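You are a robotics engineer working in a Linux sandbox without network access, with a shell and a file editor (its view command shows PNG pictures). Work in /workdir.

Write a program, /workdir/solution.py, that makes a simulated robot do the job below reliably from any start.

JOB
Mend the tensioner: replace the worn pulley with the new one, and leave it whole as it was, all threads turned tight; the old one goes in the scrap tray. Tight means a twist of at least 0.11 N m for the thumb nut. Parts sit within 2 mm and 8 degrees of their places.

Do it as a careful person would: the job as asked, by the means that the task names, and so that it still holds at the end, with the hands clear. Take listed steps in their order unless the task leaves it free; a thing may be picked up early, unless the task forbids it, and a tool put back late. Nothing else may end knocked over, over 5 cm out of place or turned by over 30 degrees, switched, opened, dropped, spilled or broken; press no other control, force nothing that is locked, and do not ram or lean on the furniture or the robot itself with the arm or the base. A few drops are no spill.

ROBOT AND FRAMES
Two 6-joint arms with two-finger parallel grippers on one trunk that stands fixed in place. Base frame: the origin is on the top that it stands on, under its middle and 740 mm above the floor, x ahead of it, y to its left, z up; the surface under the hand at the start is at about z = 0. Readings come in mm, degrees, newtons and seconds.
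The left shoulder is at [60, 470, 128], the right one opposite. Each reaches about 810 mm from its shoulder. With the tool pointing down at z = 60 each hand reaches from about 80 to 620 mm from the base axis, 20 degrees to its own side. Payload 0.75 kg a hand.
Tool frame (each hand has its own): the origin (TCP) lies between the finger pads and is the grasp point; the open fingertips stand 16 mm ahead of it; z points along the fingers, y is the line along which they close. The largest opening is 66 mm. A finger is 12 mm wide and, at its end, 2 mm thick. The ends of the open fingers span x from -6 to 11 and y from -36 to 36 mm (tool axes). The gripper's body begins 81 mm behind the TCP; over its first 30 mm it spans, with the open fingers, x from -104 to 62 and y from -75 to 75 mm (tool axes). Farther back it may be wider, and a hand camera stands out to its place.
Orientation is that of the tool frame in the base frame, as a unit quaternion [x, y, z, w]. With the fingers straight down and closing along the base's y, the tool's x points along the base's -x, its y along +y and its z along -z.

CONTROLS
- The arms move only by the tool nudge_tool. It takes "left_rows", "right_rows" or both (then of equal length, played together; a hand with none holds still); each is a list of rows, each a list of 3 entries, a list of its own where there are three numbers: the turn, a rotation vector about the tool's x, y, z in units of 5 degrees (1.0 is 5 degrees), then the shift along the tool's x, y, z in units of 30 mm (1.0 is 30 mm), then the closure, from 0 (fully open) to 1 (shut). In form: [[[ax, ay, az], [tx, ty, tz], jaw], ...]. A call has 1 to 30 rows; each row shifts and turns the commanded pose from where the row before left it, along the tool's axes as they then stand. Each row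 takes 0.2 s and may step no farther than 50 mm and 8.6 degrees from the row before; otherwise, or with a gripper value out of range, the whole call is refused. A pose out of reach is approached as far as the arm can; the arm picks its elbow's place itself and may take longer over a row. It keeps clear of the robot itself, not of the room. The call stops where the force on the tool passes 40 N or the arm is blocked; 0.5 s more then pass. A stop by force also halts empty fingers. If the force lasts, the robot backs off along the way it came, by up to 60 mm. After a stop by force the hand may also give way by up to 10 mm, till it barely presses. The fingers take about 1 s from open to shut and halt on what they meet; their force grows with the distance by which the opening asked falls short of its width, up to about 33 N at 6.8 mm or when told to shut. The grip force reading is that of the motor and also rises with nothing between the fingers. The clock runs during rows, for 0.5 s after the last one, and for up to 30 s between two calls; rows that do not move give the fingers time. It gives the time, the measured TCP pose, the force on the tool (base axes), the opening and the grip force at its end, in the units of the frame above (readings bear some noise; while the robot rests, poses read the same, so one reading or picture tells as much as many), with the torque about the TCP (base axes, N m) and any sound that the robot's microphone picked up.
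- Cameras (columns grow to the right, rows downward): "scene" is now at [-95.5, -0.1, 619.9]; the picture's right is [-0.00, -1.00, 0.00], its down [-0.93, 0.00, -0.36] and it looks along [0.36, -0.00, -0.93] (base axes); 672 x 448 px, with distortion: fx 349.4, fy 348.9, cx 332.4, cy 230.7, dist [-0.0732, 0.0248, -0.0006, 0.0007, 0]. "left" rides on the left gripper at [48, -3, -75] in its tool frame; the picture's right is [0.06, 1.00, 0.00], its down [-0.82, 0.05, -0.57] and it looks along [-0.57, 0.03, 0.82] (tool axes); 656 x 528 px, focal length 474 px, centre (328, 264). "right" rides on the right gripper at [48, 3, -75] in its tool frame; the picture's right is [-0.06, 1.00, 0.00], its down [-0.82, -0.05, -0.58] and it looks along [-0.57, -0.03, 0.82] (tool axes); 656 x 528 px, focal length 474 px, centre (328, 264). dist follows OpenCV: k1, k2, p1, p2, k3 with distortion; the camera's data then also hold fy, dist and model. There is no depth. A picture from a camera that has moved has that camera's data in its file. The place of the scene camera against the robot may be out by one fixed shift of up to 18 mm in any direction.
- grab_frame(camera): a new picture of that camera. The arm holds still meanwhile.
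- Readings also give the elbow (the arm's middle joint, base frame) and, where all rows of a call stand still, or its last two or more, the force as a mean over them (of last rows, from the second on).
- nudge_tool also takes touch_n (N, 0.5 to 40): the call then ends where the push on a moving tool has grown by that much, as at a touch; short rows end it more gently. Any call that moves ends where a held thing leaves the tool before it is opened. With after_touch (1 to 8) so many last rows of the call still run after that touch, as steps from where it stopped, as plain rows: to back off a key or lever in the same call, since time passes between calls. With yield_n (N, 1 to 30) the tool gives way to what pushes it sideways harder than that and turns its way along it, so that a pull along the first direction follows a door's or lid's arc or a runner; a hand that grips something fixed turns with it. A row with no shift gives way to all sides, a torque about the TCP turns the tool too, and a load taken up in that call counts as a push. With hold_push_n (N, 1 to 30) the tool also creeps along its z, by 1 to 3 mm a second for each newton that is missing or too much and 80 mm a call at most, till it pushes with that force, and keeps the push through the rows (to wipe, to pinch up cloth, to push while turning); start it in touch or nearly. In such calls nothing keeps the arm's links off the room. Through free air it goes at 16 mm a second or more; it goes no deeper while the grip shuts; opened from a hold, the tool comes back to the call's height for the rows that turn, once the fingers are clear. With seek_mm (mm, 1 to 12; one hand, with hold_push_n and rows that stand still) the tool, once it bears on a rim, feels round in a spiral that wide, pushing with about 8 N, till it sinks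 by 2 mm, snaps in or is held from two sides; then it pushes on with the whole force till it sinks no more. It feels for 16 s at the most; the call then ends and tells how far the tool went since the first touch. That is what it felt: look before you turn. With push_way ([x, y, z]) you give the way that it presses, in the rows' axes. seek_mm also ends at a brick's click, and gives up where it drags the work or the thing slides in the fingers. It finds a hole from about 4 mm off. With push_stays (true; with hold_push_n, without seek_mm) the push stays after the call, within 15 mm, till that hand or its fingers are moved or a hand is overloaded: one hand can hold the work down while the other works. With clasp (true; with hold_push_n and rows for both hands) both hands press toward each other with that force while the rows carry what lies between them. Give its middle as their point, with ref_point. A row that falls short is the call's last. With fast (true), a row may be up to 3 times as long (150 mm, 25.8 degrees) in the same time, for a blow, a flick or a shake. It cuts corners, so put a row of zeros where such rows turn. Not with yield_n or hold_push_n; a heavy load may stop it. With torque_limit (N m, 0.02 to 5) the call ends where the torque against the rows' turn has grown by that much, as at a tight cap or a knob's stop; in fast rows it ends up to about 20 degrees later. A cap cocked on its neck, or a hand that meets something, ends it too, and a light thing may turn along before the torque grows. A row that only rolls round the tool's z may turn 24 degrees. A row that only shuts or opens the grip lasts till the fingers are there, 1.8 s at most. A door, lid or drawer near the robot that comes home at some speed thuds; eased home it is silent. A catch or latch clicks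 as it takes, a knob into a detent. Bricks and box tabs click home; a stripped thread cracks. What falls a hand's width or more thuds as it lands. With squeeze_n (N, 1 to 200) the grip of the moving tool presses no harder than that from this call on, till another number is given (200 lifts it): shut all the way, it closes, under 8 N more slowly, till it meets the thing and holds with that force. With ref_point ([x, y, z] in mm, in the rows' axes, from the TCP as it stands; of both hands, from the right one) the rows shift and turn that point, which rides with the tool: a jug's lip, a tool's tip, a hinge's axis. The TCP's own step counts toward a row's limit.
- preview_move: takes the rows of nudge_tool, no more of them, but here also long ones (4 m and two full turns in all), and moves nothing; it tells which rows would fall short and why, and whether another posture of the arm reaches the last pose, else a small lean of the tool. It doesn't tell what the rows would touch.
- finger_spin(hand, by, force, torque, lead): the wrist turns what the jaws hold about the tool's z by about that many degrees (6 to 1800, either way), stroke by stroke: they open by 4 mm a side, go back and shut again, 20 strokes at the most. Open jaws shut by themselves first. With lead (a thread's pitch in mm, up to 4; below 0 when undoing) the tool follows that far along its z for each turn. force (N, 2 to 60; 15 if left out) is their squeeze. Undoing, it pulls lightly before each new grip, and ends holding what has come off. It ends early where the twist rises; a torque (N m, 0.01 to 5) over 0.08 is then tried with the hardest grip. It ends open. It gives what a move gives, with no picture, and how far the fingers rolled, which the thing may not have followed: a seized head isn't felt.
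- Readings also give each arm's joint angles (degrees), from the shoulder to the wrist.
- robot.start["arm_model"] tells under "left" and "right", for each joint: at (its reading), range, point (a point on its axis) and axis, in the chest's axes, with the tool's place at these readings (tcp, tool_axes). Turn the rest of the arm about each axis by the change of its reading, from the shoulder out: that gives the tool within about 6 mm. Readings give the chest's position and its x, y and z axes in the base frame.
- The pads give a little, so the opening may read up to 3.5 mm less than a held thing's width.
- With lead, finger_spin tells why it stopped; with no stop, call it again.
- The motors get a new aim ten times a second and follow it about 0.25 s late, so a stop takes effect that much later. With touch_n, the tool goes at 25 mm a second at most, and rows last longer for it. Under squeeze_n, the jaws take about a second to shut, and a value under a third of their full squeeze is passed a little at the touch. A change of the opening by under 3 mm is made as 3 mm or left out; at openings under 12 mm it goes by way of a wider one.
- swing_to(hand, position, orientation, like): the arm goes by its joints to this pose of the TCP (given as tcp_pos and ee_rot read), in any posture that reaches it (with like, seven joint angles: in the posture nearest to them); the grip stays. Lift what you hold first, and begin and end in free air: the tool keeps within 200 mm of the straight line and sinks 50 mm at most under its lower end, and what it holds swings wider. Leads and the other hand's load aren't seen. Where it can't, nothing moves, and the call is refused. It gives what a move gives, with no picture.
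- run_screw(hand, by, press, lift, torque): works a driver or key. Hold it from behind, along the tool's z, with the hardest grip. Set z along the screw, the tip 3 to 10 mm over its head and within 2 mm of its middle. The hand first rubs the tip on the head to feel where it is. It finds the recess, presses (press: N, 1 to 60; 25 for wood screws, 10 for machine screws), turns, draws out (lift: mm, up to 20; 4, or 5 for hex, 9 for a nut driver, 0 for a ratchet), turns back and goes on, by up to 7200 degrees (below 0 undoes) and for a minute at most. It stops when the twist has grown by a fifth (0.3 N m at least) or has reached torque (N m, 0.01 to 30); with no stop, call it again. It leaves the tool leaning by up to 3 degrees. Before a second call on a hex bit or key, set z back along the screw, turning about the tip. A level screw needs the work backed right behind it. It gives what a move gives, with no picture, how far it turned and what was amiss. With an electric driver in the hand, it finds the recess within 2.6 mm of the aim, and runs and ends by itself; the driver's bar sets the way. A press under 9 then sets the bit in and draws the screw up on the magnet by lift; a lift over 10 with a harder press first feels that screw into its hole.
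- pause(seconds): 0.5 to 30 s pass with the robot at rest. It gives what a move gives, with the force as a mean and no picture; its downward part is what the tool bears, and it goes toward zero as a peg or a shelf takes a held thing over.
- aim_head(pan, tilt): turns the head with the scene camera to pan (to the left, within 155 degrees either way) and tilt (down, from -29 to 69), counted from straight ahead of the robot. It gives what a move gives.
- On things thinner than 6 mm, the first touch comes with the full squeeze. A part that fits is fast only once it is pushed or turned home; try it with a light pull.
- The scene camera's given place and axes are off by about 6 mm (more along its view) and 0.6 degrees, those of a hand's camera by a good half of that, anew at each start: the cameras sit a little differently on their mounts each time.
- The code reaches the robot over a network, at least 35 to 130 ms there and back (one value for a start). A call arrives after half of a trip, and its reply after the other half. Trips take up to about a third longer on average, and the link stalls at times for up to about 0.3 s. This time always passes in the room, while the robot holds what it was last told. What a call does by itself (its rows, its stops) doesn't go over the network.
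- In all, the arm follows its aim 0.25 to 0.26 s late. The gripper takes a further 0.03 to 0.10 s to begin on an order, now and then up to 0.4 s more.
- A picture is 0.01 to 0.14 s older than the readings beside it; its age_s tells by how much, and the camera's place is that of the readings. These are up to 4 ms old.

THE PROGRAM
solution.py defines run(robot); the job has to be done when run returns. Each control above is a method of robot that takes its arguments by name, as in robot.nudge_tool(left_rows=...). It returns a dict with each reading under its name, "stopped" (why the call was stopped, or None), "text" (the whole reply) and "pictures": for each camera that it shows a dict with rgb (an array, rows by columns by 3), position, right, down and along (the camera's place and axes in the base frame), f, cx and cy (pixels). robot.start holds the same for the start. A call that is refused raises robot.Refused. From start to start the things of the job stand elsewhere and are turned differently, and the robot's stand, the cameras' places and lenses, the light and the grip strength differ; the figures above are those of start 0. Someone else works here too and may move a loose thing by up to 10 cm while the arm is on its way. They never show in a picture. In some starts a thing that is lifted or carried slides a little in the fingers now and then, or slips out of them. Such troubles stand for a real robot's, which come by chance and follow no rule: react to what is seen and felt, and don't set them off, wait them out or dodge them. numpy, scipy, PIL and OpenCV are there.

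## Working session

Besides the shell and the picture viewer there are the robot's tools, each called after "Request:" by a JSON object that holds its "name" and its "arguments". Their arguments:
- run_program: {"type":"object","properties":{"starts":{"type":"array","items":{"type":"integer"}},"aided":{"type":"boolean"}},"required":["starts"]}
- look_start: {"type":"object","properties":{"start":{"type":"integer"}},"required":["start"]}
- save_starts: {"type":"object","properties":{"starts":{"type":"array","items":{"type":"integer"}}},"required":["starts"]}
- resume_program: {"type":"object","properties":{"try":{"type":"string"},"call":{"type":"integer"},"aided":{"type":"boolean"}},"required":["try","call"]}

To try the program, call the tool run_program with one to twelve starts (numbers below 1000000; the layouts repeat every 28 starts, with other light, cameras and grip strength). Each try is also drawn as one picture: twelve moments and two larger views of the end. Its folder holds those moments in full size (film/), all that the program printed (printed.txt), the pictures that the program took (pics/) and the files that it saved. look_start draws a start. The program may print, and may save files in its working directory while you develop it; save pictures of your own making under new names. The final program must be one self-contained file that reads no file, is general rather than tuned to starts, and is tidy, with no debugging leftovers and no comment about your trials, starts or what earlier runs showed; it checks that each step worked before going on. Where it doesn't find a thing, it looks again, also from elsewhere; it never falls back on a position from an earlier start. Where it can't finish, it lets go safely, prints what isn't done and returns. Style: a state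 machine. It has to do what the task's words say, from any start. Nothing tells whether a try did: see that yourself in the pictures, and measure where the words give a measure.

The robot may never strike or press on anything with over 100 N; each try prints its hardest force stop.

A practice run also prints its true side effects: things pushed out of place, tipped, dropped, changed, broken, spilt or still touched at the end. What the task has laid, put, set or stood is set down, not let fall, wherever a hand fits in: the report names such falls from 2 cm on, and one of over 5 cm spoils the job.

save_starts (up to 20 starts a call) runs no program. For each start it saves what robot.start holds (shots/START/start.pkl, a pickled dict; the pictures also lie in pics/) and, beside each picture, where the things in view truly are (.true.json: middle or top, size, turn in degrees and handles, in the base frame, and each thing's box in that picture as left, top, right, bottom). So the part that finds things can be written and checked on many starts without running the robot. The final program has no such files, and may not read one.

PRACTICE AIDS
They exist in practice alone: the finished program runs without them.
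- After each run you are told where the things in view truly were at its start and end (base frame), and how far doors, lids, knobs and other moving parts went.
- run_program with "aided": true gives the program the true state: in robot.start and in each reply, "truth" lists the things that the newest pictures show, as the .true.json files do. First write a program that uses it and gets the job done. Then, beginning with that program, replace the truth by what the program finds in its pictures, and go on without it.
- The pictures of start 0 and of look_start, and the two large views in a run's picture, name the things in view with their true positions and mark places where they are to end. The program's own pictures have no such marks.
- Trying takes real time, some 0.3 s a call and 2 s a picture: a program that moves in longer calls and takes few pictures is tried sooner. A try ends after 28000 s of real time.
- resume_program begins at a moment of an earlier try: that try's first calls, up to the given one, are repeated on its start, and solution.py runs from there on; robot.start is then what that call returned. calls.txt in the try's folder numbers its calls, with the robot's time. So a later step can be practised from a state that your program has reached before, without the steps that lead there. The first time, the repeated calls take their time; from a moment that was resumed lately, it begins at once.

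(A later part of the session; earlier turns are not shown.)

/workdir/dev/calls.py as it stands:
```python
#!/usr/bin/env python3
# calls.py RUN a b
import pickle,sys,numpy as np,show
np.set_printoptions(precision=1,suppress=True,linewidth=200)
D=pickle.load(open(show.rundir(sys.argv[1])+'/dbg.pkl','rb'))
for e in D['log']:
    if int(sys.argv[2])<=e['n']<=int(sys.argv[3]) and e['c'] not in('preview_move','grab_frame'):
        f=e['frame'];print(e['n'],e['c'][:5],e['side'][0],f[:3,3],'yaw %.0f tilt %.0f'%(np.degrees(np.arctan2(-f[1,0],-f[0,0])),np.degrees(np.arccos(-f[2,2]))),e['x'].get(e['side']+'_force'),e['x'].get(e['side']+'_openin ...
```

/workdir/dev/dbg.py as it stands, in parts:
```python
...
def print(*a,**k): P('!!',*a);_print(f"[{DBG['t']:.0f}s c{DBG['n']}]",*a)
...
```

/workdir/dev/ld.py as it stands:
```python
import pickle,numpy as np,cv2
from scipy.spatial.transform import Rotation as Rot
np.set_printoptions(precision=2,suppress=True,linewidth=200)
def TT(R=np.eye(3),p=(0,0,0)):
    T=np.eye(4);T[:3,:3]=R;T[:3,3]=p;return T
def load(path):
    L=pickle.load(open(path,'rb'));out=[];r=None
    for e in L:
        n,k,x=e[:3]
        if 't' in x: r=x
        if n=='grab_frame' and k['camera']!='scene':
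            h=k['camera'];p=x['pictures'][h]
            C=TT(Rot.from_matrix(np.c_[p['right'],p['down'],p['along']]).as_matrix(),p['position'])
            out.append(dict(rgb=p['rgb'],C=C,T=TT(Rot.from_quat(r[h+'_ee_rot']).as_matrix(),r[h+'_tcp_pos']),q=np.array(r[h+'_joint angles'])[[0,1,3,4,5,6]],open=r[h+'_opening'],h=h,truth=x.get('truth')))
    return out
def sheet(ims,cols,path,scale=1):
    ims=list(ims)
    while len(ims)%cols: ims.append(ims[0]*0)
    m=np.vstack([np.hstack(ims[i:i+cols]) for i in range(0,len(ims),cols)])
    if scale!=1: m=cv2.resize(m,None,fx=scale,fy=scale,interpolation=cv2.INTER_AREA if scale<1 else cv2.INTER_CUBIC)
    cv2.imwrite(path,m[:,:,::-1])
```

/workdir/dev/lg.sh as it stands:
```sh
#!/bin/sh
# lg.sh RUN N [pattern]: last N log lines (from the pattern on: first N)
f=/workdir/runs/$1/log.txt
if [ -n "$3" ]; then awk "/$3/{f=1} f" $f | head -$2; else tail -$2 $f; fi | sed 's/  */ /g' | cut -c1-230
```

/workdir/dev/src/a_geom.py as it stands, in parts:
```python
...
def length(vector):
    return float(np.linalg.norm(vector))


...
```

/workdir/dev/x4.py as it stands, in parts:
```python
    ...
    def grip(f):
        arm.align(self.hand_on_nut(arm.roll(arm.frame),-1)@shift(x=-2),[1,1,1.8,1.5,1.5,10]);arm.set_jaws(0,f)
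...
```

Request:
{"name": "run_program", "arguments": {"starts": [27,35,36,38,39,40,41,42,43,44,45,46], "aided": true}}

```text
start 27: the program ran to its end; ended at 428 s after 296 calls; force stops 0; side effects: none; picture: runs/026_start27/film.png
truly, at the start (base frame, mm): tensioner arm middle [154.0, 41.0, 33.0], turned -55.0 degrees; pulley middle [103.0, 260.0, 21.0], turned -53.0 degrees; pulley middle [174.0, 13.0, 45.0], turned -55.0 degrees; cage side plate middle [154.0, 41.0, 55.0], turned -55.0 degrees; thumb nut middle [135.0, 69.0, 64.0], turned -55.0 degrees; thumb nut middle [174.0, 13.0, 64.0], turned -55.0 degrees; worn pulley middle [135.0, 69.0, 45.0], turned -55.0 degrees; scrap tray top [89.0, -175.0, 4.0], turned -82.0 degrees; tensioner leaflet middle [388.0, 81.0, 133.0], turned -80.0 degrees; scrap tray middle [89.0, -175.0, 13.0], turned -82.0 degrees; spare part board middle [103.0, 260.0, 12.0], turned -53.0 degrees; orange t-shirt middle [303.0, -500.0, 30.0], its own corners (two of the hem, then the upper outer ends) [[226.0, -479.0, 2.0], [292.0, -529.0, 5.0], [291.0, -586.0, 1.0], [248.0, -411.0, 1.0]], the middle of its top edge [402.0, -525.0, 9.0], 18% lying open
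truly, at the end (base frame, mm): tensioner arm middle [154.0, 41.0, 33.0], turned -55.0 degrees; pulley middle [103.0, 260.0, 21.0], turned -53.0 degrees; pulley middle [174.0, 13.0, 45.0], turned -55.0 degrees; bearing cover middle [135.0, 69.0, 51.0], turned 42.0 degrees; bearing cover middle [174.0, 13.0, 51.0], turned -55.0 degrees; cage side plate middle [89.0, 77.0, 24.0], turned -96.0 degrees; thumb nut middle [37.0, 165.0, 7.0], turned -95.0 degrees; thumb nut middle [191.0, 164.0, 7.0], turned -107.0 degrees; worn pulley middle [135.0, 69.0, 45.0], turned 42.0 degrees; scrap tray top [89.0, -175.0, 4.0], turned -82.0 degrees; orange t-shirt middle [303.0, -500.0, 30.0], its own corners (two of the hem, then the upper outer ends) [[226.0, -479.0, 2.0], [292.0, -529.0, 5.0], [291.0, -586.0, 1.0], [248.0, -411.0, 1.0]], the middle of its top edge [402.0, -525.0, 9.0], 18% lying open; spare part board middle [103.0, 260.0, 12.0], turned -53.0 degrees; tensioner leaflet middle [388.0, 81.0, 133.0], turned -80.0 degrees; scrap tray middle [89.0, -175.0, 13.0], turned -82.0 degrees
[305s c196] FAULT side plate [ 72. 112.  88.]
[306s c197] SET_ASIDE: the held thing left the tool
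[354s c216] PICK_UP: the left hand does not get into place
[364s c227] PICK_UP: the left hand does not get into place
[373s c238] PICK_UP: the left hand does not get into place
[382s c249] PICK_UP: the left hand does not get into place
[391s c260] PICK_UP: the left hand does not get into place
[401s c271] PICK_UP: the left hand does not get into place
[410s c282] PICK_UP: the left hand does not get into place
[420s c293] PICK_UP: the left hand does not get into place
[428s c296] Not done: scrap the worn pulley, mount the new pulley, mount the bearing cover, mount the side plate, mount the first thumb nut, mount the second thumb nut
[428s c296] END

start 35: the program ran to its end; ended at 623 s after 355 calls; force stops 0; side effects: none; picture: runs/026_start35/film.png
truly, at the start (base frame, mm): tensioner arm middle [101.0, 101.0, 33.0], turned -89.0 degrees; pulley middle [152.0, 317.0, 21.0], turned -113.0 degrees; pulley middle [102.0, 67.0, 45.0], turned -89.0 degrees; cage side plate middle [101.0, 101.0, 55.0], turned -89.0 degrees; thumb nut middle [100.0, 135.0, 64.0], turned -89.0 degrees; thumb nut middle [102.0, 67.0, 64.0], turned -89.0 degrees; worn pulley middle [100.0, 135.0, 45.0], turned -89.0 degrees; scrap tray top [137.0, -104.0, 4.0], turned -87.0 degrees; orange t-shirt middle [303.0, -450.0, 30.0], its own corners (two of the hem, then the upper outer ends) [[226.0, -429.0, 2.0], [292.0, -479.0, 5.0], [291.0, -536.0, 1.0], [248.0, -361.0, 1.0]], the middle of its top edge [402.0, -475.0, 9.0], 18% lying open; spare part board middle [152.0, 317.0, 12.0], turned -113.0 degrees; tensioner leaflet middle [380.0, 60.0, 133.0], turned -78.0 degrees
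truly, at the end (base frame, mm): tensioner arm middle [101.0, 101.0, 33.0], turned -89.0 degrees; pulley middle [152.0, 317.0, 21.0], turned -113.0 degrees; pulley middle [102.0, 67.0, 45.0], turned -89.0 degrees; bearing cover middle [204.0, 128.0, 2.0], turned -158.0 degrees; bearing cover middle [102.0, 67.0, 51.0], turned -89.0 degrees; cage side plate middle [289.0, 406.0, 2.0], turned -15.0 degrees; thumb nut middle [8.0, 201.0, 7.0], turned -168.0 degrees; thumb nut middle [202.0, 45.0, 7.0], turned -125.0 degrees; worn pulley middle [105.0, 109.0, 57.0], turned -82.0 degrees; scrap tray top [137.0, -104.0, 4.0], turned -87.0 degrees; orange t-shirt middle [303.0, -450.0, 30.0], its own corners (two of the hem, then the upper outer ends) [[226.0, -429.0, 2.0], [292.0, -479.0, 5.0], [291.0, -536.0, 1.0], [248.0, -361.0, 1.0]], the middle of its top edge [402.0, -475.0, 9.0], 18% lying open; spare part board middle [152.0, 317.0, 12.0], turned -113.0 degrees; tensioner leaflet middle [380.0, 60.0, 133.0], turned -78.0 degrees; scrap tray middle [137.0, -104.0, 13.0], turned -87.0 degrees
[378s c246] FAULT worn pulley [112.  65.  86.]
[379s c247] SCRAP: the held thing left the tool
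[407s c261] PICK_UP: the worn pulley is not in sight
[440s c274] PICK_UP: the worn pulley is not in sight
[469s c287] PICK_UP: the worn pulley is not in sight
[500s c300] PICK_UP: the worn pulley is not in sight
[527s c313] PICK_UP: the worn pulley is not in sight
[556s c326] PICK_UP: the worn pulley is not in sight
[587s c339] PICK_UP: the worn pulley is not in sight
[616s c352] PICK_UP: the worn pulley is not in sight
[623s c355] Not done: scrap the worn pulley, mount the new pulley, mount the bearing cover, mount the side plate, mount the first thumb nut, mount the second thumb nut
[623s c355] END

start 36: the program ran to its end; ended at 1109 s after 819 calls; force stops 0; side effects: none; picture: runs/026_start36/film.png
truly, at the start (base frame, mm): tensioner arm middle [187.0, 55.0, 33.0], turned -111.0 degrees; pulley middle [112.0, 260.0, 21.0], turned -93.0 degrees; pulley middle [175.0, 23.0, 45.0], turned -111.0 degrees; cage side plate middle [187.0, 55.0, 55.0], turned -111.0 degrees; thumb nut middle [199.0, 87.0, 64.0], turned -111.0 degrees; thumb nut middle [175.0, 23.0, 64.0], turned -111.0 degrees; worn pulley middle [199.0, 87.0, 45.0], turned -111.0 degrees; scrap tray top [90.0, -229.0, 4.0], turned -120.0 degrees; tensioner leaflet middle [385.0, -46.0, 133.0], turned -92.0 degrees; scrap tray middle [90.0, -229.0, 13.0], turned -120.0 degrees; spare part board middle [112.0, 260.0, 12.0], turned -93.0 degrees
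truly, at the end (base frame, mm): tensioner arm middle [187.0, 56.0, 33.0], turned -111.0 degrees; pulley middle [198.0, 88.0, 45.0], turned -111.0 degrees; pulley middle [175.0, 24.0, 45.0], turned -111.0 degrees; cage side plate middle [187.0, 56.0, 55.0], turned -111.0 degrees; thumb nut middle [199.0, 87.0, 65.0], turned 82.0 degrees; thumb nut middle [113.0, 118.0, 7.0], turned 172.0 degrees; worn pulley middle [94.0, -227.0, 8.0], turned -16.0 degrees; scrap tray top [94.0, -226.0, 4.0], turned -120.0 degrees; tensioner leaflet middle [385.0, -46.0, 133.0], turned -92.0 degrees; orange t-shirt middle [303.0, -550.0, 30.0], its own corners (two of the hem, then the upper outer ends) [[226.0, -529.0, 2.0], [292.0, -579.0, 5.0], [291.0, -636.0, 1.0], [248.0, -461.0, 1.0]], the middle of its top edge [402.0, -575.0, 9.0], 18% lying open; spare part board middle [112.0, 261.0, 12.0], turned -93.0 degrees; scrap tray middle [94.0, -226.0, 13.0], turned -120.0 degrees
[293s c175] FAULT first thumb nut [242. 207.  26.]
[294s c176] SET_ASIDE: the held thing left the tool
[568s c399] MOUNT: the left arm stopped: stopped in row 2 (left hand): the held thing left the tool; the commanded pose is now the measured one
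[600s c425] FAULT first thumb nut [216.  95.  89.]
[600s c426] MOUNT: the held thing left the tool
[625s c445] PICK_UP: the first thumb nut is not in sight
[655s c463] PICK_UP: the first thumb nut is not in sight
[1082s c805] TIGHTEN: the first thumb nut is not in sight
[1109s c819] CRASH ValueError('matmul: Input operand 0 does not have enough dimensions (has 0, gufunc core with signature (n?,k),(k,m?)->(n?,m?) requires 1)')
[1109s c819] END

start 38: the program ran to its end; ended at 808 s after 389 calls; force stops 0; side effects: none; picture: runs/026_start38/film.png
truly, at the start (base frame, mm): tensioner arm middle [188.0, -42.0, 33.0], turned -111.0 degrees; pulley middle [146.0, 167.0, 21.0], turned -86.0 degrees; pulley middle [176.0, -73.0, 45.0], turned -111.0 degrees; cage side plate middle [188.0, -42.0, 55.0], turned -111.0 degrees; thumb nut middle [200.0, -10.0, 64.0], turned -111.0 degrees; thumb nut middle [176.0, -73.0, 64.0], turned -111.0 degrees; worn pulley middle [200.0, -10.0, 45.0], turned -111.0 degrees; scrap tray top [110.0, -227.0, 4.0], turned -79.0 degrees; tensioner leaflet middle [392.0, -81.0, 133.0], turned -94.0 degrees; spare part board middle [146.0, 167.0, 12.0], turned -86.0 degrees; scrap tray middle [110.0, -227.0, 13.0], turned -79.0 degrees
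truly, at the end (base frame, mm): tensioner arm middle [188.0, -42.0, 33.0], turned -111.0 degrees; pulley middle [146.0, 167.0, 21.0], turned -86.0 degrees; pulley middle [176.0, -74.0, 45.0], turned -112.0 degrees; bearing cover middle [-6.0, -164.0, 2.0], turned -32.0 degrees; bearing cover middle [176.0, -74.0, 51.0], turned -112.0 degrees; cage side plate middle [311.0, -430.0, 2.0], turned -171.0 degrees; thumb nut middle [10.0, -224.0, 7.0], turned -145.0 degrees; thumb nut middle [201.0, -180.0, 7.0], turned 178.0 degrees; worn pulley middle [153.0, -99.0, 45.0], turned -88.0 degrees; scrap tray top [110.0, -227.0, 4.0], turned -79.0 degrees; orange t-shirt middle [303.0, -650.0, 30.0], its own corners (two of the hem, then the upper outer ends) [[226.0, -629.0, 2.0], [292.0, -679.0, 5.0], [291.0, -736.0, 1.0], [248.0, -561.0, 1.0]], the middle of its top edge [402.0, -675.0, 9.0], 18% lying open; scrap tray middle [110.0, -227.0, 13.0], turned -79.0 degrees; spare part board middle [146.0, 167.0, 12.0], turned -86.0 degrees; tensioner leaflet middle [392.0, -81.0, 133.0], turned -94.0 degrees
[395s c248] FAULT worn pulley [ 120. -159.   87.]
[396s c249] SCRAP: the held thing left the tool
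[448s c267] PICK_UP: the worn pulley is not in sight
[497s c284] PICK_UP: the worn pulley is not in sight
[544s c301] PICK_UP: the worn pulley is not in sight
[595s c318] PICK_UP: the worn pulley is not in sight
[642s c335] PICK_UP: the worn pulley is not in sight
[693s c352] PICK_UP: the worn pulley is not in sight
[747s c369] PICK_UP: the worn pulley is not in sight
[800s c386] PICK_UP: the worn pulley is not in sight
[808s c389] Not done: scrap the worn pulley, mount the new pulley, mount the bearing cover, mount the side plate, mount the first thumb nut, mount the second thumb nut
[808s c389] END

start 39: the program ran to its end; ended at 1076 s after 783 calls; force stops 0; side effects: none; picture: runs/026_start39/film.png
truly, at the start (base frame, mm): tensioner arm middle [147.0, 7.0, 33.0], turned -81.0 degrees; pulley middle [98.0, 197.0, 21.0], turned -107.0 degrees; pulley middle [152.0, -27.0, 45.0], turned -81.0 degrees; cage side plate middle [147.0, 7.0, 55.0], turned -81.0 degrees; thumb nut middle [142.0, 40.0, 64.0], turned -81.0 degrees; thumb nut middle [152.0, -27.0, 64.0], turned -81.0 degrees; worn pulley middle [142.0, 40.0, 45.0], turned -81.0 degrees; scrap tray top [103.0, -272.0, 4.0], turned -100.0 degrees; tensioner leaflet middle [338.0, -24.0, 133.0], turned -86.0 degrees; spare part board middle [98.0, 197.0, 12.0], turned -107.0 degrees; scrap tray middle [103.0, -272.0, 13.0], turned -100.0 degrees; orange t-shirt middle [303.0, -600.0, 30.0], its own corners (two of the hem, then the upper outer ends) [[226.0, -579.0, 2.0], [292.0, -629.0, 5.0], [291.0, -686.0, 1.0], [248.0, -511.0, 1.0]], the middle of its top edge [402.0, -625.0, 9.0], 18% lying open
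truly, at the end (base frame, mm): tensioner arm middle [147.0, 6.0, 33.0], turned -82.0 degrees; pulley middle [143.0, 39.0, 45.0], turned -82.0 degrees; pulley middle [152.0, -28.0, 45.0], turned -82.0 degrees; cage side plate middle [147.0, 6.0, 55.0], turned 98.0 degrees; thumb nut middle [142.0, 39.0, 64.0], turned -160.0 degrees; thumb nut middle [152.0, -28.0, 64.0], turned -144.0 degrees; worn pulley middle [100.0, -270.0, 8.0], turned -99.0 degrees; scrap tray top [101.0, -268.0, 4.0], turned -100.0 degrees; orange t-shirt middle [303.0, -600.0, 30.0], its own corners (two of the hem, then the upper outer ends) [[226.0, -579.0, 2.0], [292.0, -629.0, 5.0], [291.0, -686.0, 1.0], [248.0, -511.0, 1.0]], the middle of its top edge [402.0, -625.0, 9.0], 18% lying open; scrap tray middle [101.0, -268.0, 13.0], turned -100.0 degrees; spare part board middle [98.0, 197.0, 12.0], turned -107.0 degrees; tensioner leaflet middle [346.0, -25.0, 133.0], turned -88.0 degrees
[144s c89] TAKE_OFF: the second thumb nut does not come off
[368s c237] FAULT side plate [252. 225.  89.]
[368s c238] SET_ASIDE: the held thing left the tool
[615s c423] FAULT first thumb nut [-27. 177.  88.]
[616s c424] MOUNT: the held thing left the tool
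[882s c641] The first thumb nut is tight at 0.23 N m.
[1061s c777] The second thumb nut is tight at 0.25 N m.
[1076s c783] The tensioner is mended.
[1076s c783] END

start 40: the program ran to its end; ended at 960 s after 556 calls; force stops 0; side effects: none; picture: runs/026_start40/film.png
truly, at the start (base frame, mm): tensioner arm middle [148.0, 62.0, 33.0], turned -81.0 degrees; pulley middle [133.0, 248.0, 21.0], turned -97.0 degrees; pulley middle [153.0, 29.0, 45.0], turned -81.0 degrees; cage side plate middle [148.0, 62.0, 55.0], turned -81.0 degrees; thumb nut middle [142.0, 96.0, 64.0], turned -81.0 degrees; thumb nut middle [153.0, 29.0, 64.0], turned -81.0 degrees; worn pulley middle [142.0, 96.0, 45.0], turned -81.0 degrees; scrap tray top [131.0, -249.0, 4.0], turned -100.0 degrees; tensioner leaflet middle [363.0, 40.0, 133.0], turned -84.0 degrees; spare part board middle [133.0, 248.0, 12.0], turned -97.0 degrees; scrap tray middle [131.0, -249.0, 13.0], turned -100.0 degrees
truly, at the end (base frame, mm): tensioner arm middle [148.0, 62.0, 33.0], turned -81.0 degrees; pulley middle [142.0, 95.0, 45.0], turned -81.0 degrees; pulley middle [153.0, 29.0, 45.0], turned -81.0 degrees; bearing cover middle [122.0, 156.0, 9.0], turned 33.0 degrees; bearing cover middle [153.0, 29.0, 51.0], turned -81.0 degrees; cage side plate middle [306.0, 395.0, 2.0], turned -17.0 degrees; thumb nut middle [-18.0, 232.0, 7.0], turned -177.0 degrees; thumb nut middle [8.0, 172.0, 7.0], turned 144.0 degrees; worn pulley middle [129.0, -248.0, 8.0], turned -144.0 degrees; scrap tray top [130.0, -245.0, 4.0], turned -100.0 degrees; orange t-shirt middle [304.0, -550.0, 30.0], its own corners (two of the hem, then the upper outer ends) [[226.0, -529.0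, 2.0], [292.0, -579.0, 5.0], [291.0, -636.0, 1.0], [248.0, -461.0, 1.0]], the middle of its top edge [402.0, -575.0, 9.0], 18% lying open; scrap tray middle [130.0, -245.0, 13.0], turned -100.0 degrees; spare part board middle [133.0, 249.0, 12.0], turned -97.0 degrees; tensioner leaflet middle [364.0, 41.0, 133.0], turned -85.0 degrees
[487s c324] FAULT bearing cover [139.  86.  81.]
[488s c325] MOUNT: the held thing left the tool
[635s c401] SEARCH: the bearing cover is not in sight
[791s c477] SEARCH: the bearing cover is not in sight
[951s c553] SEARCH: the bearing cover is not in sight
[960s c556] Not done: mount the bearing cover, mount the side plate, mount the first thumb nut, mount the second thumb nut
[960s c556] END

start 41: the program ran to its end; ended at 1054 s after 707 calls; force stops 0; side effects: none; picture: runs/026_start41/film.png
truly, at the start (base frame, mm): tensioner arm middle [155.0, -1.0, 33.0], turned -110.0 degrees; pulley middle [85.0, 204.0, 21.0], turned -62.0 degrees; pulley middle [143.0, -33.0, 45.0], turned -110.0 degrees; cage side plate middle [155.0, -1.0, 55.0], turned -110.0 degrees; thumb nut middle [166.0, 31.0, 64.0], turned -110.0 degrees; thumb nut middle [143.0, -33.0, 64.0], turned -110.0 degrees; worn pulley middle [166.0, 31.0, 45.0], turned -110.0 degrees; scrap tray top [144.0, -188.0, 4.0], turned -86.0 degrees; tensioner leaflet middle [383.0, -8.0, 133.0], turned -79.0 degrees; scrap tray middle [144.0, -188.0, 13.0], turned -86.0 degrees; spare part board middle [85.0, 204.0, 12.0], turned -62.0 degrees; orange t-shirt middle [304.0, -550.0, 30.0], its own corners (two of the hem, then the upper outer ends) [[226.0, -529.0, 2.0], [292.0, -579.0, 5.0], [291.0, -636.0, 1.0], [248.0, -461.0, 1.0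]], the middle of its top edge [402.0, -575.0, 9.0], 18% lying open
truly, at the end (base frame, mm): tensioner arm middle [155.0, -1.0, 33.0], turned -110.0 degrees; pulley middle [166.0, 31.0, 45.0], turned -50.0 degrees; pulley middle [143.0, -33.0, 45.0], turned -110.0 degrees; cage side plate middle [155.0, -1.0, 55.0], turned -110.0 degrees; thumb nut middle [166.0, 31.0, 64.0], turned -73.0 degrees; thumb nut middle [240.0, -29.0, 11.0], turned 178.0 degrees; worn pulley middle [143.0, -188.0, 8.0], turned -160.0 degrees; scrap tray top [144.0, -188.0, 4.0], turned -86.0 degrees; orange t-shirt middle [304.0, -550.0, 30.0], its own corners (two of the hem, then the upper outer ends) [[226.0, -529.0, 2.0], [292.0, -579.0, 5.0], [291.0, -636.0, 1.0], [248.0, -461.0, 1.0]], the middle of its top edge [402.0, -575.0, 9.0], 18% lying open; scrap tray middle [144.0, -188.0, 13.0], turned -86.0 degrees; spare part board middle [85.0, 204.0, 12.0], turned -62.0 degrees
[154s c89] FAULT second thumb nut [239. -59.  23.]
[154s c90] SET_ASIDE: the held thing left the tool
[562s c396] FAULT first thumb nut [173.  42.  89.]
[563s c397] MOUNT: the held thing left the tool
[846s c578] The first thumb nut is tight at 0.24 N m.
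[858s c583] PICK_UP: the second thumb nut is not in sight
[875s c596] PICK_UP: the second thumb nut is not in sight
[894s c609] PICK_UP: the second thumb nut is not in sight
[911s c622] PICK_UP: the second thumb nut is not in sight
[962s c650] PICK_UP: the second thumb nut is not in sight
[979s c663] PICK_UP: the second thumb nut is not in sight
[1029s c691] PICK_UP: the second thumb nut is not in sight
[1046s c704] PICK_UP: the second thumb nut is not in sight
[1054s c707] Not done: mount the second thumb nut
[1054s c707] END

start 42: the program ran to its end; ended at 1112 s after 822 calls; force stops 0; side effects: none; picture: runs/026_start42/film.png
truly, at the start (base frame, mm): tensioner arm middle [187.0, -21.0, 33.0], turned -108.0 degrees; pulley middle [155.0, 249.0, 21.0], turned -89.0 degrees; pulley middle [176.0, -53.0, 45.0], turned -108.0 degrees; cage side plate middle [187.0, -21.0, 55.0], turned -108.0 degrees; thumb nut middle [197.0, 12.0, 64.0], turned -108.0 degrees; thumb nut middle [176.0, -53.0, 64.0], turned -108.0 degrees; worn pulley middle [197.0, 12.0, 45.0], turned -108.0 degrees; scrap tray top [74.0, -242.0, 4.0], turned -71.0 degrees; tensioner leaflet middle [374.0, -4.0, 133.0], turned -88.0 degrees; spare part board middle [155.0, 249.0, 12.0], turned -89.0 degrees; scrap tray middle [74.0, -242.0, 13.0], turned -71.0 degrees; orange t-shirt middle [304.0, -550.0, 30.0], its own corners (two of the hem, then the upper outer ends) [[226.0, -529.0, 2.0], [292.0, -579.0, 5.0], [291.0, -636.0, 1.0], [248.0, -461.0, 1.0]], the middle of its top edge [402.0, -575.0, 9.0], 18% lying open
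truly, at the end (base frame, mm): tensioner arm middle [187.0, -20.0, 33.0], turned -108.0 degrees; pulley middle [198.0, 12.0, 45.0], turned -108.0 degrees; pulley middle [176.0, -53.0, 45.0], turned -108.0 degrees; cage side plate middle [187.0, -21.0, 55.0], turned -108.0 degrees; thumb nut middle [197.0, 12.0, 64.0], turned 174.0 degrees; thumb nut middle [176.0, -53.0, 64.0], turned 178.0 degrees; worn pulley middle [71.0, -242.0, 8.0], turned -114.0 degrees; scrap tray top [71.0, -239.0, 4.0], turned -71.0 degrees; orange t-shirt middle [304.0, -550.0, 30.0], its own corners (two of the hem, then the upper outer ends) [[226.0, -529.0, 2.0], [292.0, -579.0, 5.0], [291.0, -636.0, 1.0], [248.0, -461.0, 1.0]], the middle of its top edge [402.0, -575.0, 9.0], 18% lying open; spare part board middle [155.0, 249.0, 12.0], turned -89.0 degrees; scrap tray middle [71.0, -239.0, 13.0], turned -71.0 degrees; tensioner leaflet middle [374.0, -4.0, 133.0], turned -88.0 degrees
[336s c219] FAULT bearing cover [191.  -9.  89.]
[337s c220] SET_ASIDE: the held thing left the tool
[621s c444] FAULT first thumb nut [ 203. -245.   89.]
[622s c445] MOUNT: the held thing left the tool
[870s c637] The first thumb nut is tight at 0.23 N m.
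[1098s c816] The second thumb nut is tight at 0.27 N m.
[1112s c822] The tensioner is mended.
[1112s c822] END

start 43: the program ran to its end; ended at 1077 s after 757 calls; force stops 0; side effects: none; picture: runs/026_start43/film.png
truly, at the start (base frame, mm): tensioner arm middle [158.0, -5.0, 33.0], turned -137.0 degrees; pulley middle [137.0, 217.0, 21.0], turned -120.0 degrees; pulley middle [133.0, -28.0, 45.0], turned -137.0 degrees; cage side plate middle [158.0, -5.0, 55.0], turned -137.0 degrees; thumb nut middle [183.0, 18.0, 64.0], turned -137.0 degrees; thumb nut middle [133.0, -28.0, 64.0], turned -137.0 degrees; worn pulley middle [183.0, 18.0, 45.0], turned -137.0 degrees; scrap tray top [115.0, -227.0, 4.0], turned -65.0 degrees; tensioner leaflet middle [380.0, -13.0, 133.0], turned -92.0 degrees; scrap tray middle [115.0, -227.0, 13.0], turned -65.0 degrees; spare part board middle [137.0, 217.0, 12.0], turned -120.0 degrees; orange t-shirt middle [303.0, -550.0, 30.0], its own corners (two of the hem, then the upper outer ends) [[226.0, -529.0, 2.0], [292.0, -579.0, 5.0], [291.0, -636.0, 1.0], [248.0, -461.0, 1.0]], the middle of its top edge [402.0, -575.0, 9.0], 18% lying open
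truly, at the end (base frame, mm): tensioner arm middle [159.0, -5.0, 33.0], turned -137.0 degrees; pulley middle [183.0, 18.0, 45.0], turned -137.0 degrees; pulley middle [134.0, -28.0, 45.0], turned -137.0 degrees; cage side plate middle [159.0, -5.0, 55.0], turned -137.0 degrees; thumb nut middle [184.0, 18.0, 64.0], turned 137.0 degrees; thumb nut middle [134.0, -28.0, 64.0], turned 157.0 degrees; worn pulley middle [116.0, -230.0, 8.0], turned -170.0 degrees; scrap tray top [118.0, -231.0, 4.0], turned -65.0 degrees; orange t-shirt middle [303.0, -550.0, 30.0], its own corners (two of the hem, then the upper outer ends) [[226.0, -529.0, 2.0], [292.0, -579.0, 5.0], [291.0, -636.0, 1.0], [248.0, -461.0, 1.0]], the middle of its top edge [402.0, -575.0, 9.0], 18% lying open; spare part board middle [137.0, 217.0, 12.0], turned -120.0 degrees; scrap tray middle [118.0, -231.0, 13.0], turned -65.0 degrees
[161s c92] FAULT second thumb nut [216. -99.  78.]
[162s c93] SET_ASIDE: the held thing left the tool
[325s c186] FAULT first thumb nut [172.  56.  89.]
[325s c187] SET_ASIDE: the held thing left the tool
[780s c539] The first thumb nut is tight at 0.35 N m.
[1061s c751] The second thumb nut is tight at 0.28 N m.
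[1077s c757] The tensioner is mended.
[1077s c757] END

start 44: the program ran to its end; ended at 1084 s after 553 calls; force stops 7, the hardest at 54 N; side effects: none; picture: runs/026_start44/film.png
truly, at the start (base frame, mm): tensioner arm middle [188.0, 29.0, 33.0], turned -72.0 degrees; pulley middle [138.0, 273.0, 21.0], turned -104.0 degrees; pulley middle [198.0, -3.0, 45.0], turned -72.0 degrees; cage side plate middle [188.0, 29.0, 55.0], turned -72.0 degrees; thumb nut middle [177.0, 62.0, 64.0], turned -72.0 degrees; thumb nut middle [198.0, -3.0, 64.0], turned -72.0 degrees; worn pulley middle [177.0, 62.0, 45.0], turned -72.0 degrees; scrap tray top [156.0, -242.0, 4.0], turned -89.0 degrees; tensioner leaflet middle [390.0, 3.0, 133.0], turned -84.0 degrees; scrap tray middle [156.0, -242.0, 13.0], turned -89.0 degrees; spare part board middle [138.0, 273.0, 12.0], turned -104.0 degrees
truly, at the end (base frame, mm): tensioner arm middle [187.0, 32.0, 33.0], turned -72.0 degrees; pulley middle [177.0, 64.0, 45.0], turned -133.0 degrees; pulley middle [198.0, -1.0, 45.0], turned -72.0 degrees; bearing cover middle [176.0, 64.0, 51.0], turned -72.0 degrees; bearing cover middle [198.0, -1.0, 51.0], turned -72.0 degrees; cage side plate middle [108.0, 103.0, 2.0], turned -81.0 degrees; thumb nut middle [116.0, 156.0, 7.0], turned -153.0 degrees; thumb nut middle [182.0, 174.0, 7.0], turned -135.0 degrees; worn pulley middle [157.0, -242.0, 8.0], turned -134.0 degrees; scrap tray top [157.0, -247.0, 4.0], turned -89.0 degrees; orange t-shirt middle [303.0, -550.0, 30.0], its own corners (two of the hem, then the upper outer ends) [[226.0, -529.0, 2.0], [292.0, -579.0, 5.0], [291.0, -636.0, 1.0], [248.0, -461.0, 1.0]], the middle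 of its top edge [402.0, -575.0, 9.0], 18% lying open; spare part board middle [138.0, 273.0, 12.0], turned -104.0 degrees; scrap tray middle [157.0, -247.0, 13.0], turned -89.0 degrees; tensioner leaflet middle [390.0, 3.0, 133.0], turned -84.0 degrees
[151s c89] FAULT second thumb nut [129. 158.  57.]
[152s c90] SET_ASIDE: the held thing left the tool
[278s c168] TAKE_OFF: the first thumb nut does not come off
[551s c393] FAULT side plate [162.  62.  87.]
[551s c394] MOUNT: the held thing left the tool
[722s c428] PICK_UP: the side plate is not in sight
[1012s c484] PICK_UP: the left arm stopped: stopped in row 5 (left hand): the force on the tool passed its limit at 51 N (the readings are from after the stop); the commanded pose is now the measured one
[1023s c495] PICK_UP: the left arm stopped: stopped in row 5 (left hand): the force on the tool passed its limit at 52 N (the readings are from after the stop); the commanded pose is now the measured one
[1033s c506] PICK_UP: the left arm stopped: stopped in row 5 (left hand): the force on the tool passed its limit at 52 N (the readings are from after the stop); the commanded pose is now the measured one
[1044s c517] PICK_UP: the left arm stopped: stopped in row 5 (left hand): the force on the tool passed its limit at 52 N (the readings are from after the stop); the commanded pose is now the measured one
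[1055s c528] PICK_UP: the left arm stopped: stopped in row 5 (left hand): the force on the tool passed its limit at 54 N (the readings are from after the stop); the commanded pose is now the measured one
[1066s c539] PICK_UP: the left arm stopped: stopped in row 5 (left hand): the force on the tool passed its limit at 54 N (the readings are from after the stop); the commanded pose is now the measured one
[1076s c550] PICK_UP: the left arm stopped: stopped in row 5 (left hand): the force on the tool passed its limit at 53 N (the readings are from after the stop); the commanded pose is now the measured one
[1084s c553] Not done: mount the side plate, mount the first thumb nut, mount the second thumb nut
[1084s c553] END

start 45: the program ran to its end; ended at 1048 s after 753 calls; force stops 0; side effects: none; picture: runs/026_start45/film.png
truly, at the start (base frame, mm): tensioner arm middle [186.0, 70.0, 33.0], turned -91.0 degrees; pulley middle [92.0, 264.0, 21.0], turned -98.0 degrees; pulley middle [186.0, 36.0, 45.0], turned -91.0 degrees; cage side plate middle [186.0, 70.0, 55.0], turned -91.0 degrees; thumb nut middle [187.0, 104.0, 64.0], turned -91.0 degrees; thumb nut middle [186.0, 36.0, 64.0], turned -91.0 degrees; worn pulley middle [187.0, 104.0, 45.0], turned -91.0 degrees; scrap tray top [152.0, -133.0, 4.0], turned -69.0 degrees; tensioner leaflet middle [386.0, -13.0, 133.0], turned -89.0 degrees; scrap tray middle [152.0, -133.0, 13.0], turned -69.0 degrees; spare part board middle [92.0, 264.0, 12.0], turned -98.0 degrees
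truly, at the end (base frame, mm): tensioner arm middle [186.0, 70.0, 33.0], turned -91.0 degrees; pulley middle [187.0, 104.0, 45.0], turned -91.0 degrees; pulley middle [186.0, 36.0, 45.0], turned -91.0 degrees; cage side plate middle [186.0, 70.0, 55.0], turned -91.0 degrees; thumb nut middle [187.0, 104.0, 64.0], turned -139.0 degrees; thumb nut middle [186.0, 36.0, 64.0], turned -160.0 degrees; worn pulley middle [151.0, -131.0, 8.0], turned -144.0 degrees; scrap tray top [149.0, -131.0, 4.0], turned -69.0 degrees; orange t-shirt middle [303.0, -550.0, 30.0], its own corners (two of the hem, then the upper outer ends) [[226.0, -529.0, 2.0], [292.0, -579.0, 5.0], [291.0, -636.0, 1.0], [248.0, -461.0, 1.0]], the middle of its top edge [402.0, -575.0, 9.0], 18% lying open; spare part board middle [93.0, 265.0, 12.0], turned -98.0 degrees; scrap tray middle [149.0, -131.0, 13.0], turned -69.0 degrees
[303s c185] FAULT side plate [212. 109.  86.]
[304s c186] SET_ASIDE: the held thing left the tool
[493s c319] FAULT bearing cover [206. 110.  84.]
[494s c320] MOUNT: the held thing left the tool
[779s c556] The first thumb nut is tight at 0.24 N m.
[1013s c736] The second thumb nut is tight at 0.23 N m.
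[1048s c753] The tensioner is mended.
[1048s c753] END

start 46: the program ran to its end; ended at 655 s after 464 calls; force stops 0; side effects: none; picture: runs/026_start46/film.png
truly, at the start (base frame, mm): tensioner arm middle [168.0, 61.0, 33.0], turned -106.0 degrees; pulley middle [158.0, 243.0, 21.0], turned -98.0 degrees; pulley middle [158.0, 28.0, 45.0], turned -106.0 degrees; cage side plate middle [168.0, 61.0, 55.0], turned -106.0 degrees; thumb nut middle [177.0, 93.0, 64.0], turned -106.0 degrees; thumb nut middle [158.0, 28.0, 64.0], turned -106.0 degrees; worn pulley middle [177.0, 93.0, 45.0], turned -106.0 degrees; scrap tray top [107.0, -148.0, 4.0], turned -91.0 degrees; tensioner leaflet middle [357.0, -37.0, 133.0], turned -93.0 degrees; spare part board middle [158.0, 243.0, 12.0], turned -98.0 degrees; scrap tray middle [107.0, -148.0, 13.0], turned -91.0 degrees
truly, at the end (base frame, mm): tensioner arm middle [168.0, 61.0, 33.0], turned -106.0 degrees; pulley middle [177.0, 93.0, 45.0], turned -106.0 degrees; pulley middle [158.0, 28.0, 45.0], turned -106.0 degrees; bearing cover middle [177.0, 94.0, 51.0], turned 9.0 degrees; bearing cover middle [158.0, 28.0, 51.0], turned -106.0 degrees; cage side plate middle [169.0, 63.0, 68.0], turned -106.0 degrees; thumb nut middle [39.0, 204.0, 7.0], turned 159.0 degrees; thumb nut middle [96.0, 148.0, 7.0], turned 180.0 degrees; worn pulley middle [107.0, -148.0, 8.0], turned -180.0 degrees; scrap tray top [107.0, -144.0, 4.0], turned -91.0 degrees; orange t-shirt middle [304.0, -550.0, 30.0], its own corners (two of the hem, then the upper outer ends) [[226.0, -529.0, 2.0], [292.0, -579.0, 5.0], [291.0, -636.0, 1.0], [248.0, -461.0, 1.0]], the middle of its top edge [402.0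, -575.0, 9.0], 18% lying open; spare part board middle [159.0, 244.0, 12.0], turned -98.0 degrees; scrap tray middle [107.0, -144.0, 13.0], turned -91.0 degrees; tensioner leaflet middle [357.0, -37.0, 133.0], turned -93.0 degrees
[343s c223] FAULT bearing cover [-28. 178.  34.]
[344s c224] SET_ASIDE: the held thing left the tool
[537s c380] FAULT side plate [160.  77.  82.]
[538s c381] MOUNT: the held thing left the tool
[548s c391] SEARCH: the tensioner is not in sight
[564s c401] PICK_UP: the side plate is not in sight
[574s c410] SEARCH: the tensioner is not in sight
[593s c423] PICK_UP: the side plate is not in sight
[605s c432] SEARCH: the tensioner is not in sight
[621s c442] PICK_UP: the side plate is not in sight
[631s c451] SEARCH: the tensioner is not in sight
[647s c461] PICK_UP: the side plate is not in sight
[655s c464] Not done: mount the side plate, mount the first thumb nut, mount the second thumb nut
[655s c464] END
```

```bash
cd /workdir/dev
tail -12 ../runs/026_start36/log.txt | cut -c1-160; ./lg.sh 026_start36 22 ' c38[3-9] ' | cut -c1-250; python3 calls.py 026_start36 394 400
```

```text
  File "solution.py", line 1535, in spot_part
    mounted = by_stud and self.gauge(other, part, span) and self.gauge(view, part, 1)
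                                                            ~~~~~~~~~~^^^^^^^^^^^^^^^
  File "solution.py", line 1737, in g
    try: r=f(self,*a,**k)
           ~^^^^^^^^^^^^^
  File "solution.py", line 1085, in gauge
    probe.frame = view.search([probe], 0, yaws, lifts, 0.5, others) @ probe.frame
                  ~~~~~~~~~~~~~~~~~~~~~~~~~~~~~~~~~~~~~~~~~~~~~~~~~~^~~~~~~~~~~~~
ValueError: matmul: Input operand 0 does not have enough dimensions (has 0, gufunc core with signature (n?,k),(k,m?)->(n?,m?) requires 1)
[1109s c819 p128] !! CRASH ValueError('matmul: Input operand 0 does not have enough dimensions (has 0, gufunc core with signature (n?,k),(k,m?)->(n?,m?) require
[1109s c819 p128] !! END
[553s c385 p84] sight [-0.03 0.34 0.03 -0.18 -0.04 -0.1 ] side p:0.99/130 tensio:0.94/157 good p:1.00/10 new pu:1.00/36 held [ 0.74 0.1 27.43 0.48 -0.02 0.12] grip [2.51 0.05 1.78] 0.6 F [ 0.6 -1.3 3.7]
[555s c387 p85] sight [-0.05 -0.02 0.13 -0.29 0.07 -0.15] side p:0.98/130 tensio:0.93/170 good p:1.00/11 new pu:0.95/39 held [ 1.1 -1.39 17.65 0.24 0.03 -0.03] grip [2.53 0.06 1.78] 0.6 F [-0.3 -1.5 3.9]
[555s c387 p85] trim [-0.97 0.96 -1.15 -0.68 -0.16 0.03]
[556s c388 p85] trim [ 0.95 -0.09 1.78 -1.27 -0.46 -0.08]
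[557s c389 p85] trim [-0. -1.24 1.61 -1.4 -0.27 0.07]
[558s c390 p85] trim [ 0.51 0.95 0.08 -0.85 -0.45 0.08]
[559s c391 p85] trim [-0.21 -1.58 0.22 -1.46 -0.18 0.09]
[560s c392 p85] trim [-0.33 1.15 0.33 -0.71 -0.06 0.16]
[561s c393 p85] trim [-0.33 1.15 0.33 -0.71 -0.06 0.16]
[562s c394 p85] trim [ 0.17 -0.62 0.33 -1.22 -0.14 -0.33]
[563s c395 p85] trim [-0.51 0.79 0.04 -0.87 -0.04 -0.09]
[564s c396 p85] trim [-0.26 -0.94 0.24 -1.28 -0.05 -0.08]
[565s c397 p85] trim [-0.39 -0.78 0.25 -1.35 0.04 -0.08]
[567s c398 p85] nudge_tool left {} {'stopped': 'stopped in row 2 (left hand): the held thing left the tool; the commanded pose is now the measured one'} F [-0.5 1.9 -1. ] open 0.0
[568s c399 p85] !! MOUNT: the left arm stopped: stopped in row 2 (left hand): the held thing left the tool; the commanded pose is now the measured one
[568s c399 p85] STATE recover side plate left
[570s c401 p85] jaws (14.0,) 13.9 [-0.1 0. -1.8]
[571s c402 p85] STATE search side plate left
[576s c406 p86] sight [ 0.02 0.07 0.25 -0.02 -0.07 0.07] tensio:0.99/339 good p:0.62/222 new pu:0.76/213 bearin:0.09/64 other :0.00/57
[580s c409 p87] sight [ 0.1 0.14 0.29 -0.06 -0.13 0.08] tensio:0.98/262 good p:0.70/204 new pu:0.68/207 bearin:0.11/57 other :0.07/58
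[580s c409 p87] gauge side plate True rise -0.19 yaw 0.3 [ 0.98 145. ]
[580s c409 p87] gauge side plate True rise -0.15 yaw 0.4 [ 0.99 145. ]
394 nudge l [201.4  56.1  70.9] yaw -111 tilt 1 [0.3, -0.2, -1.5] 22.9 lead [-0.  -1.4 -0.2  0.  -0.1 -0.2]
395 nudge l [202.   54.7  71.2] yaw -111 tilt 1 [0.8, -2.6, 0.1] 22.9 lead [ 0.  -1.4 -0.1 -0.  -0.2 -0.4]
396 nudge l [201.8  56.4  71. ] yaw -111 tilt 1 [-0.3, 3.9, -2.9] 22.9 lead [-0.  -1.4 -0.3  0.1  0.  -0.2]
397 nudge l [201.9  56.2  71. ] yaw -111 tilt 2 [-0.3, 0.4, -1.0] 22.9 lead [-0.  -1.5 -0.1  0.4 -0.6 -0.2]
398 nudge l [200.2  56.1  71. ] yaw -112 tilt 1 [-0.5, 1.9, -1.0] 0.0 lead [-0.  -1.3 -0.3 -0.  -0.5  0.1]
399 swing l [200.2  56.1  71. ] yaw -112 tilt 1 [-0.2, -0.2, -0.5] 0.0 lead [ 0.  -1.3 -0.3  0.  -0.1  0. ]
400 swing l [200.2  56.1  71. ] yaw -112 tilt 1 [-1.0, 0.0, -1.0] 0.0 lead [ 0.  -1.3 -0.3  0.  -0.1  0. ]
```

```bash
cd /workdir/dev; cat > gz.py <<'E'
import sys;sys.path.insert(0,'/workdir/dev')
from vlib import *
import glob,collections
R=collections.defaultdict(list);EV=[]
for f in sorted(glob.glob(f'/workdir/runs/{sys.argv[1]}*/')):
    D=pickle.load(open(f+'dbg.pkl','rb'));keys=sorted(D['snap']);seq=[]
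    for v in D['views']:
        k=max(k for k in keys if k<v['n']);name,s=D['snap'][k];S=pickle.loads(s)
        if S['part'] is None: continue
        nm=S['b'][S['part']]['name'];w={'bear':20,'side':24,'new ':54,'worn':54}.get(nm[:4],21.5)
        if nm in v['seen'] and w-4<v['opening']<w+1.5 and name in('pick_up','take_off','mount','set_aside','scrap'):
            g=v['seen'][nm]['rel'][:3,3]
            if name in('pick_up','take_off'): R[name,nm[-5:]].append(round(float(g[2]),1));seq=[]
            elif seq and length(g-seq[-1])>1.2: EV.append((f[-12:-1],name,nm[-5:],v['n'],(g-seq[-1]).round(1).tolist()))
            seq.append(g)
for k,v in R.items(): print(k,len(v),np.percentile(v,[0,10,50,90,100]).round(1))
for e in EV: print(*e)
E
python3 gz.py '02[456]'; grep -B8 "c382 .*STATE mount\|c383 .*STATE mount\|c381 .*STATE mount" ../runs/026_start36/log.txt | sed 's/  */ /g' | cut -c1-150 | tail -6
```

```text
('take_off', 'b nut') 72 [1.8 2.6 3.8 4.8 5.7]
('take_off', 'plate') 36 [-4.4 -3.4 -2.  -1.1 -0.8]
('take_off', 'cover') 32 [0.7 1.1 1.4 2.2 2.6]
('take_off', 'ulley') 32 [-7.3 -5.6 -2.2 -1.3 -0.7]
('pick_up', 'ulley') 31 [-2.3 -2.  -1.3 -1.1  0.8]
('pick_up', 'cover') 30 [0.3 0.6 1.2 1.9 2.4]
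('pick_up', 'plate') 26 [0.3 0.4 0.5 0.6 0.9]
('pick_up', 'b nut') 49 [2.5 2.8 3.6 4.6 6. ]
024_start10 scrap ulley 248 [-1.1, -0.1, 1.7]
024_start11 set_aside plate 209 [-0.0, 0.0, 2.9]
024_start11 scrap ulley 263 [-0.8, 0.0, 1.3]
/024_start2 scrap ulley 272 [-0.7, -0.0, 1.1]
024_start24 scrap ulley 269 [-0.9, -0.0, 1.1]
/024_start4 scrap ulley 257 [-0.6, -0.0, 1.1]
025_start26 scrap ulley 267 [-1.2, 0.0, 1.5]
025_start28 scrap ulley 244 [-0.7, 0.1, 1.2]
025_start30 mount b nut 635 [1.5, -0.0, -0.1]
025_start32 scrap ulley 268 [-1.0, -0.1, 1.7]
025_start32 scrap ulley 270 [0.8, -0.1, -1.2]
025_start32 mount cover 382 [2.5, -0.1, -4.5]
025_start32 mount b nut 513 [-3.6, 0.5, 5.3]
026_start36 mount plate 385 [-0.0, 0.0, 1.5]
026_start36 mount b nut 495 [-1.6, 0.1, -0.4]
026_start36 mount b nut 503 [5.4, 0.3, -4.2]
026_start36 mount b nut 505 [-4.0, -0.3, 4.5]
026_start38 set_aside plate 198 [-0.0, -0.0, 3.7]
026_start39 scrap ulley 292 [-1.0, -0.1, 1.6]
026_start39 mount plate 393 [0.1, 0.0, 2.3]
026_start40 scrap ulley 260 [-0.9, -0.0, 1.8]
026_start41 scrap ulley 267 [-1.1, -0.1, 1.8]
026_start41 scrap ulley 269 [0.9, -0.0, -1.1]
026_start42 mount cover 365 [0.3, -0.3, -1.4]
026_start42 mount cover 367 [-0.2, 0.3, 1.4]
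026_start43 mount b nut 408 [0.4, 0.0, 2.4]
026_start44 set_aside plate 227 [0.4, -0.0, 1.7]
026_start44 scrap ulley 290 [-1.0, -0.1, 1.6]
026_start44 scrap ulley 292 [1.0, -0.0, -1.4]
026_start46 scrap ulley 263 [-1.2, -0.1, 1.9]
026_start46 scrap ulley 265 [0.9, 0.1, -1.4]
[537s c372 p81] locate side plate [ 4.57 207.61 -0.89] [ 0.14 -0.03 -0.23 -0.21 0.09 0.05] side p:1.00/139
[539s c374 p82] locate side plate [ 4.6 207.27 -0.71] [ 0.03 -0.34 0.18 -0.23 0.09 0.02] side p:1.00/139
[539s c374 p82] trim [ 0.62 -0.57 -1.04 -0.5 -0.05 -0.18]
[544s c378 p82] touch True 2.8->-0.6 [1.3 5.3 9. ]
[546s c380 p82] jaws (0,) 22.9 [-1.3 0.5 -0.4]
[548s c382 p83] STATE mount side plate left
```

```bash
cd /workdir/dev; cat > /tmp/t.py <<'E'
import sys;sys.path.insert(0,'/workdir/dev')
from vlib import *
import glob,collections
H=collections.defaultdict(list)
for f in sorted(glob.glob(f'/workdir/runs/02[1-6]*/')):
    D=pickle.load(open(f+'dbg.pkl','rb'));keys=sorted(D['snap']);seq=[];T={e['n']:e['x'].get('t') for e in D['log']};ev=[]
    for v in D['views']:
        k=max(k for k in keys if k<v['n']);name,s=D['snap'][k];S=pickle.loads(s)
        if S['part'] is None: continue
        nm=S['b'][S['part']]['name'];w={'bear':20,'side':24,'new ':54,'worn':54}.get(nm[:4],21.5)
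        if nm in v['seen'] and w-4<v['opening']<w+1.5 and name in('pick_up','take_off','mount','set_aside','scrap') and v['seen'][nm]['sup'][0]>.72:
            g=v['seen'][nm]['rel'][:3,3]
            if name in('pick_up','take_off'): seq=[]
            elif seq and seq[-1][1]==nm:
                d=g-seq[-1][0];s=d[2]+d[0]*1.9   # slide along z, free of errors along the line of sight
                H[nm[-5:]].append(s)
                if s>.8 and abs(d[0])<.6: ev.append((name[:3],nm[-5:],v['n'],round(float(s),1)))
            seq.append((g,nm))
    if ev: print(f[-12:],ev)
for k,v in H.items(): print(k,len(v),np.percentile(v,[2,10,50,90,98]).round(2))
E
python3 /tmp/t.py
```

```text
/021_start0/ [('set', 'plate', 189, 1.4)]
023_start14/ [('mou', 'plate', 385, 0.9)]
023_start16/ [('set', 'b nut', 174, 1.7)]
023_start20/ [('mou', 'b nut', 399, 0.9)]
024_start11/ [('set', 'plate', 209, 2.8)]
025_start37/ [('mou', 'b nut', 435, 1.1)]
026_start36/ [('mou', 'plate', 385, 1.5)]
026_start38/ [('set', 'plate', 198, 3.7)]
026_start39/ [('mou', 'plate', 393, 2.5)]
026_start42/ [('mou', 'cover', 367, 1.0)]
026_start43/ [('mou', 'b nut', 408, 3.2)]
026_start44/ [('set', 'plate', 227, 2.4)]
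b nut 354 [-0.39 -0.19 -0.01  0.16  1.68]
plate 210 [-0.36 -0.1   0.01  0.25  1.64]
cover 270 [-0.61 -0.22 -0.01  0.26  0.55]
ulley 201 [-0.21 -0.05 -0.    0.11  0.3 ]
```

```bash
cd /workdir/dev
grep -E "detect|locate|!!" ../runs/026_start44/log.txt | awk '/FAULT side/{f=1} f' | sed 's/  */ /g' | cut -c1-140 | awk 'NR<=9 || (NR>=16 && NR<=21)'; python3 calls.py 026_start44 478 484 | cut -c1-120; python3 show.py 026_start44 $(grep -m1 "limit at 51" ../runs/026_start44/log.txt | sed 's/.* p\([0-9]*\)\].*/\1/'),$(grep -m1 "FAIL locate" ../runs/026_start44/log.txt | sed 's/.* p\([0-9]*\)\].*/\1/') 2 .7
```

```text
[551s c393 p84] !! FAULT side plate [162. 62. 87.]
[551s c394 p84] !! MOUNT: the held thing left the tool
[562s c404 p86] detect side plate [160.38 65.52 86.61] False [160.38 65.52 86.61] 0 [ 0.2 168. ]
[599s c408 p87] detect side plate [160.38 65.52 86.61] False [160.38 65.52 86.61] 0 [ 0.03 164. ]
[599s c408 p87] detect side plate [160.38 65.52 86.61] False [160.38 65.52 86.61] 0 [ 0.03 164. ]
[650s c420 p90] detect side plate [174.02 89.96 0. ] False [160.38 65.52 86.61] 0 [ 0.16 119. ]
[687s c424 p91] detect side plate [174.02 89.96 0. ] True [173.28 45.48 37.44] 22 [ 0.44 168. ]
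[722s c428 p92] FAIL locate the side plate is not in sight side p:0.54/79
[722s c428 p92] !! PICK_UP: the side plate is not in sight
[898s c464 p101] detect side plate [205.42 -5.02 0. ] False [189.72 42.42 57.99] 0 [ 0.33 156. ]
[933s c468 p102] detect side plate [205.42 -5.02 0. ] False [189.72 42.42 57.99] 0 [ 0.32 152. ]
[933s c468 p102] detect side plate [205.42 -5.02 0. ] False [189.72 42.42 57.99] 0 [ 0.32 152. ]
[972s c475 p104] detect side plate [110.25 111.57] True [110.11 112.92 0.33] 0 [ 1. 168.]
[1007s c479 p105] locate side plate [109.69 113.18 0.22] [-0.41 0.25 -0.11 0.13 0.03 -0.19] side p:1.00/155
[1009s c482 p106] locate side plate [109.49 113.05 0.11] [-0.21 -0.12 -0.11 -0.17 0.07 0.13] side p:1.00/124
478 nudge l [108.7 129.   73.8] yaw -82 tilt 0 [-0.3, -0.1, 3.9] 40.1 lead [-0.1  0.3 -0.2 -0.  -0.2 -0.1]
481 nudge l [110.1 110.2  22.3] yaw -81 tilt 0 [-0.9, 8.6, 6.0] 40.1 lead [ 0.1  0.2 -0.8  0.1 -0.4  0. ]
483 nudge l [110.2 109.6  22.2] yaw -80 tilt 1 [-0.7, 1.6, 5.3] 40.1 lead [-0.1  2.7  0.5  0.4 -2.6 -1.1]
484 swing l [110.2 109.6  22.3] yaw -80 tilt 1 [0.6, -1.8, 4.8] 40.1 lead [ 0.  -1.  -0.2 -0.  -0.1  0.2]
```

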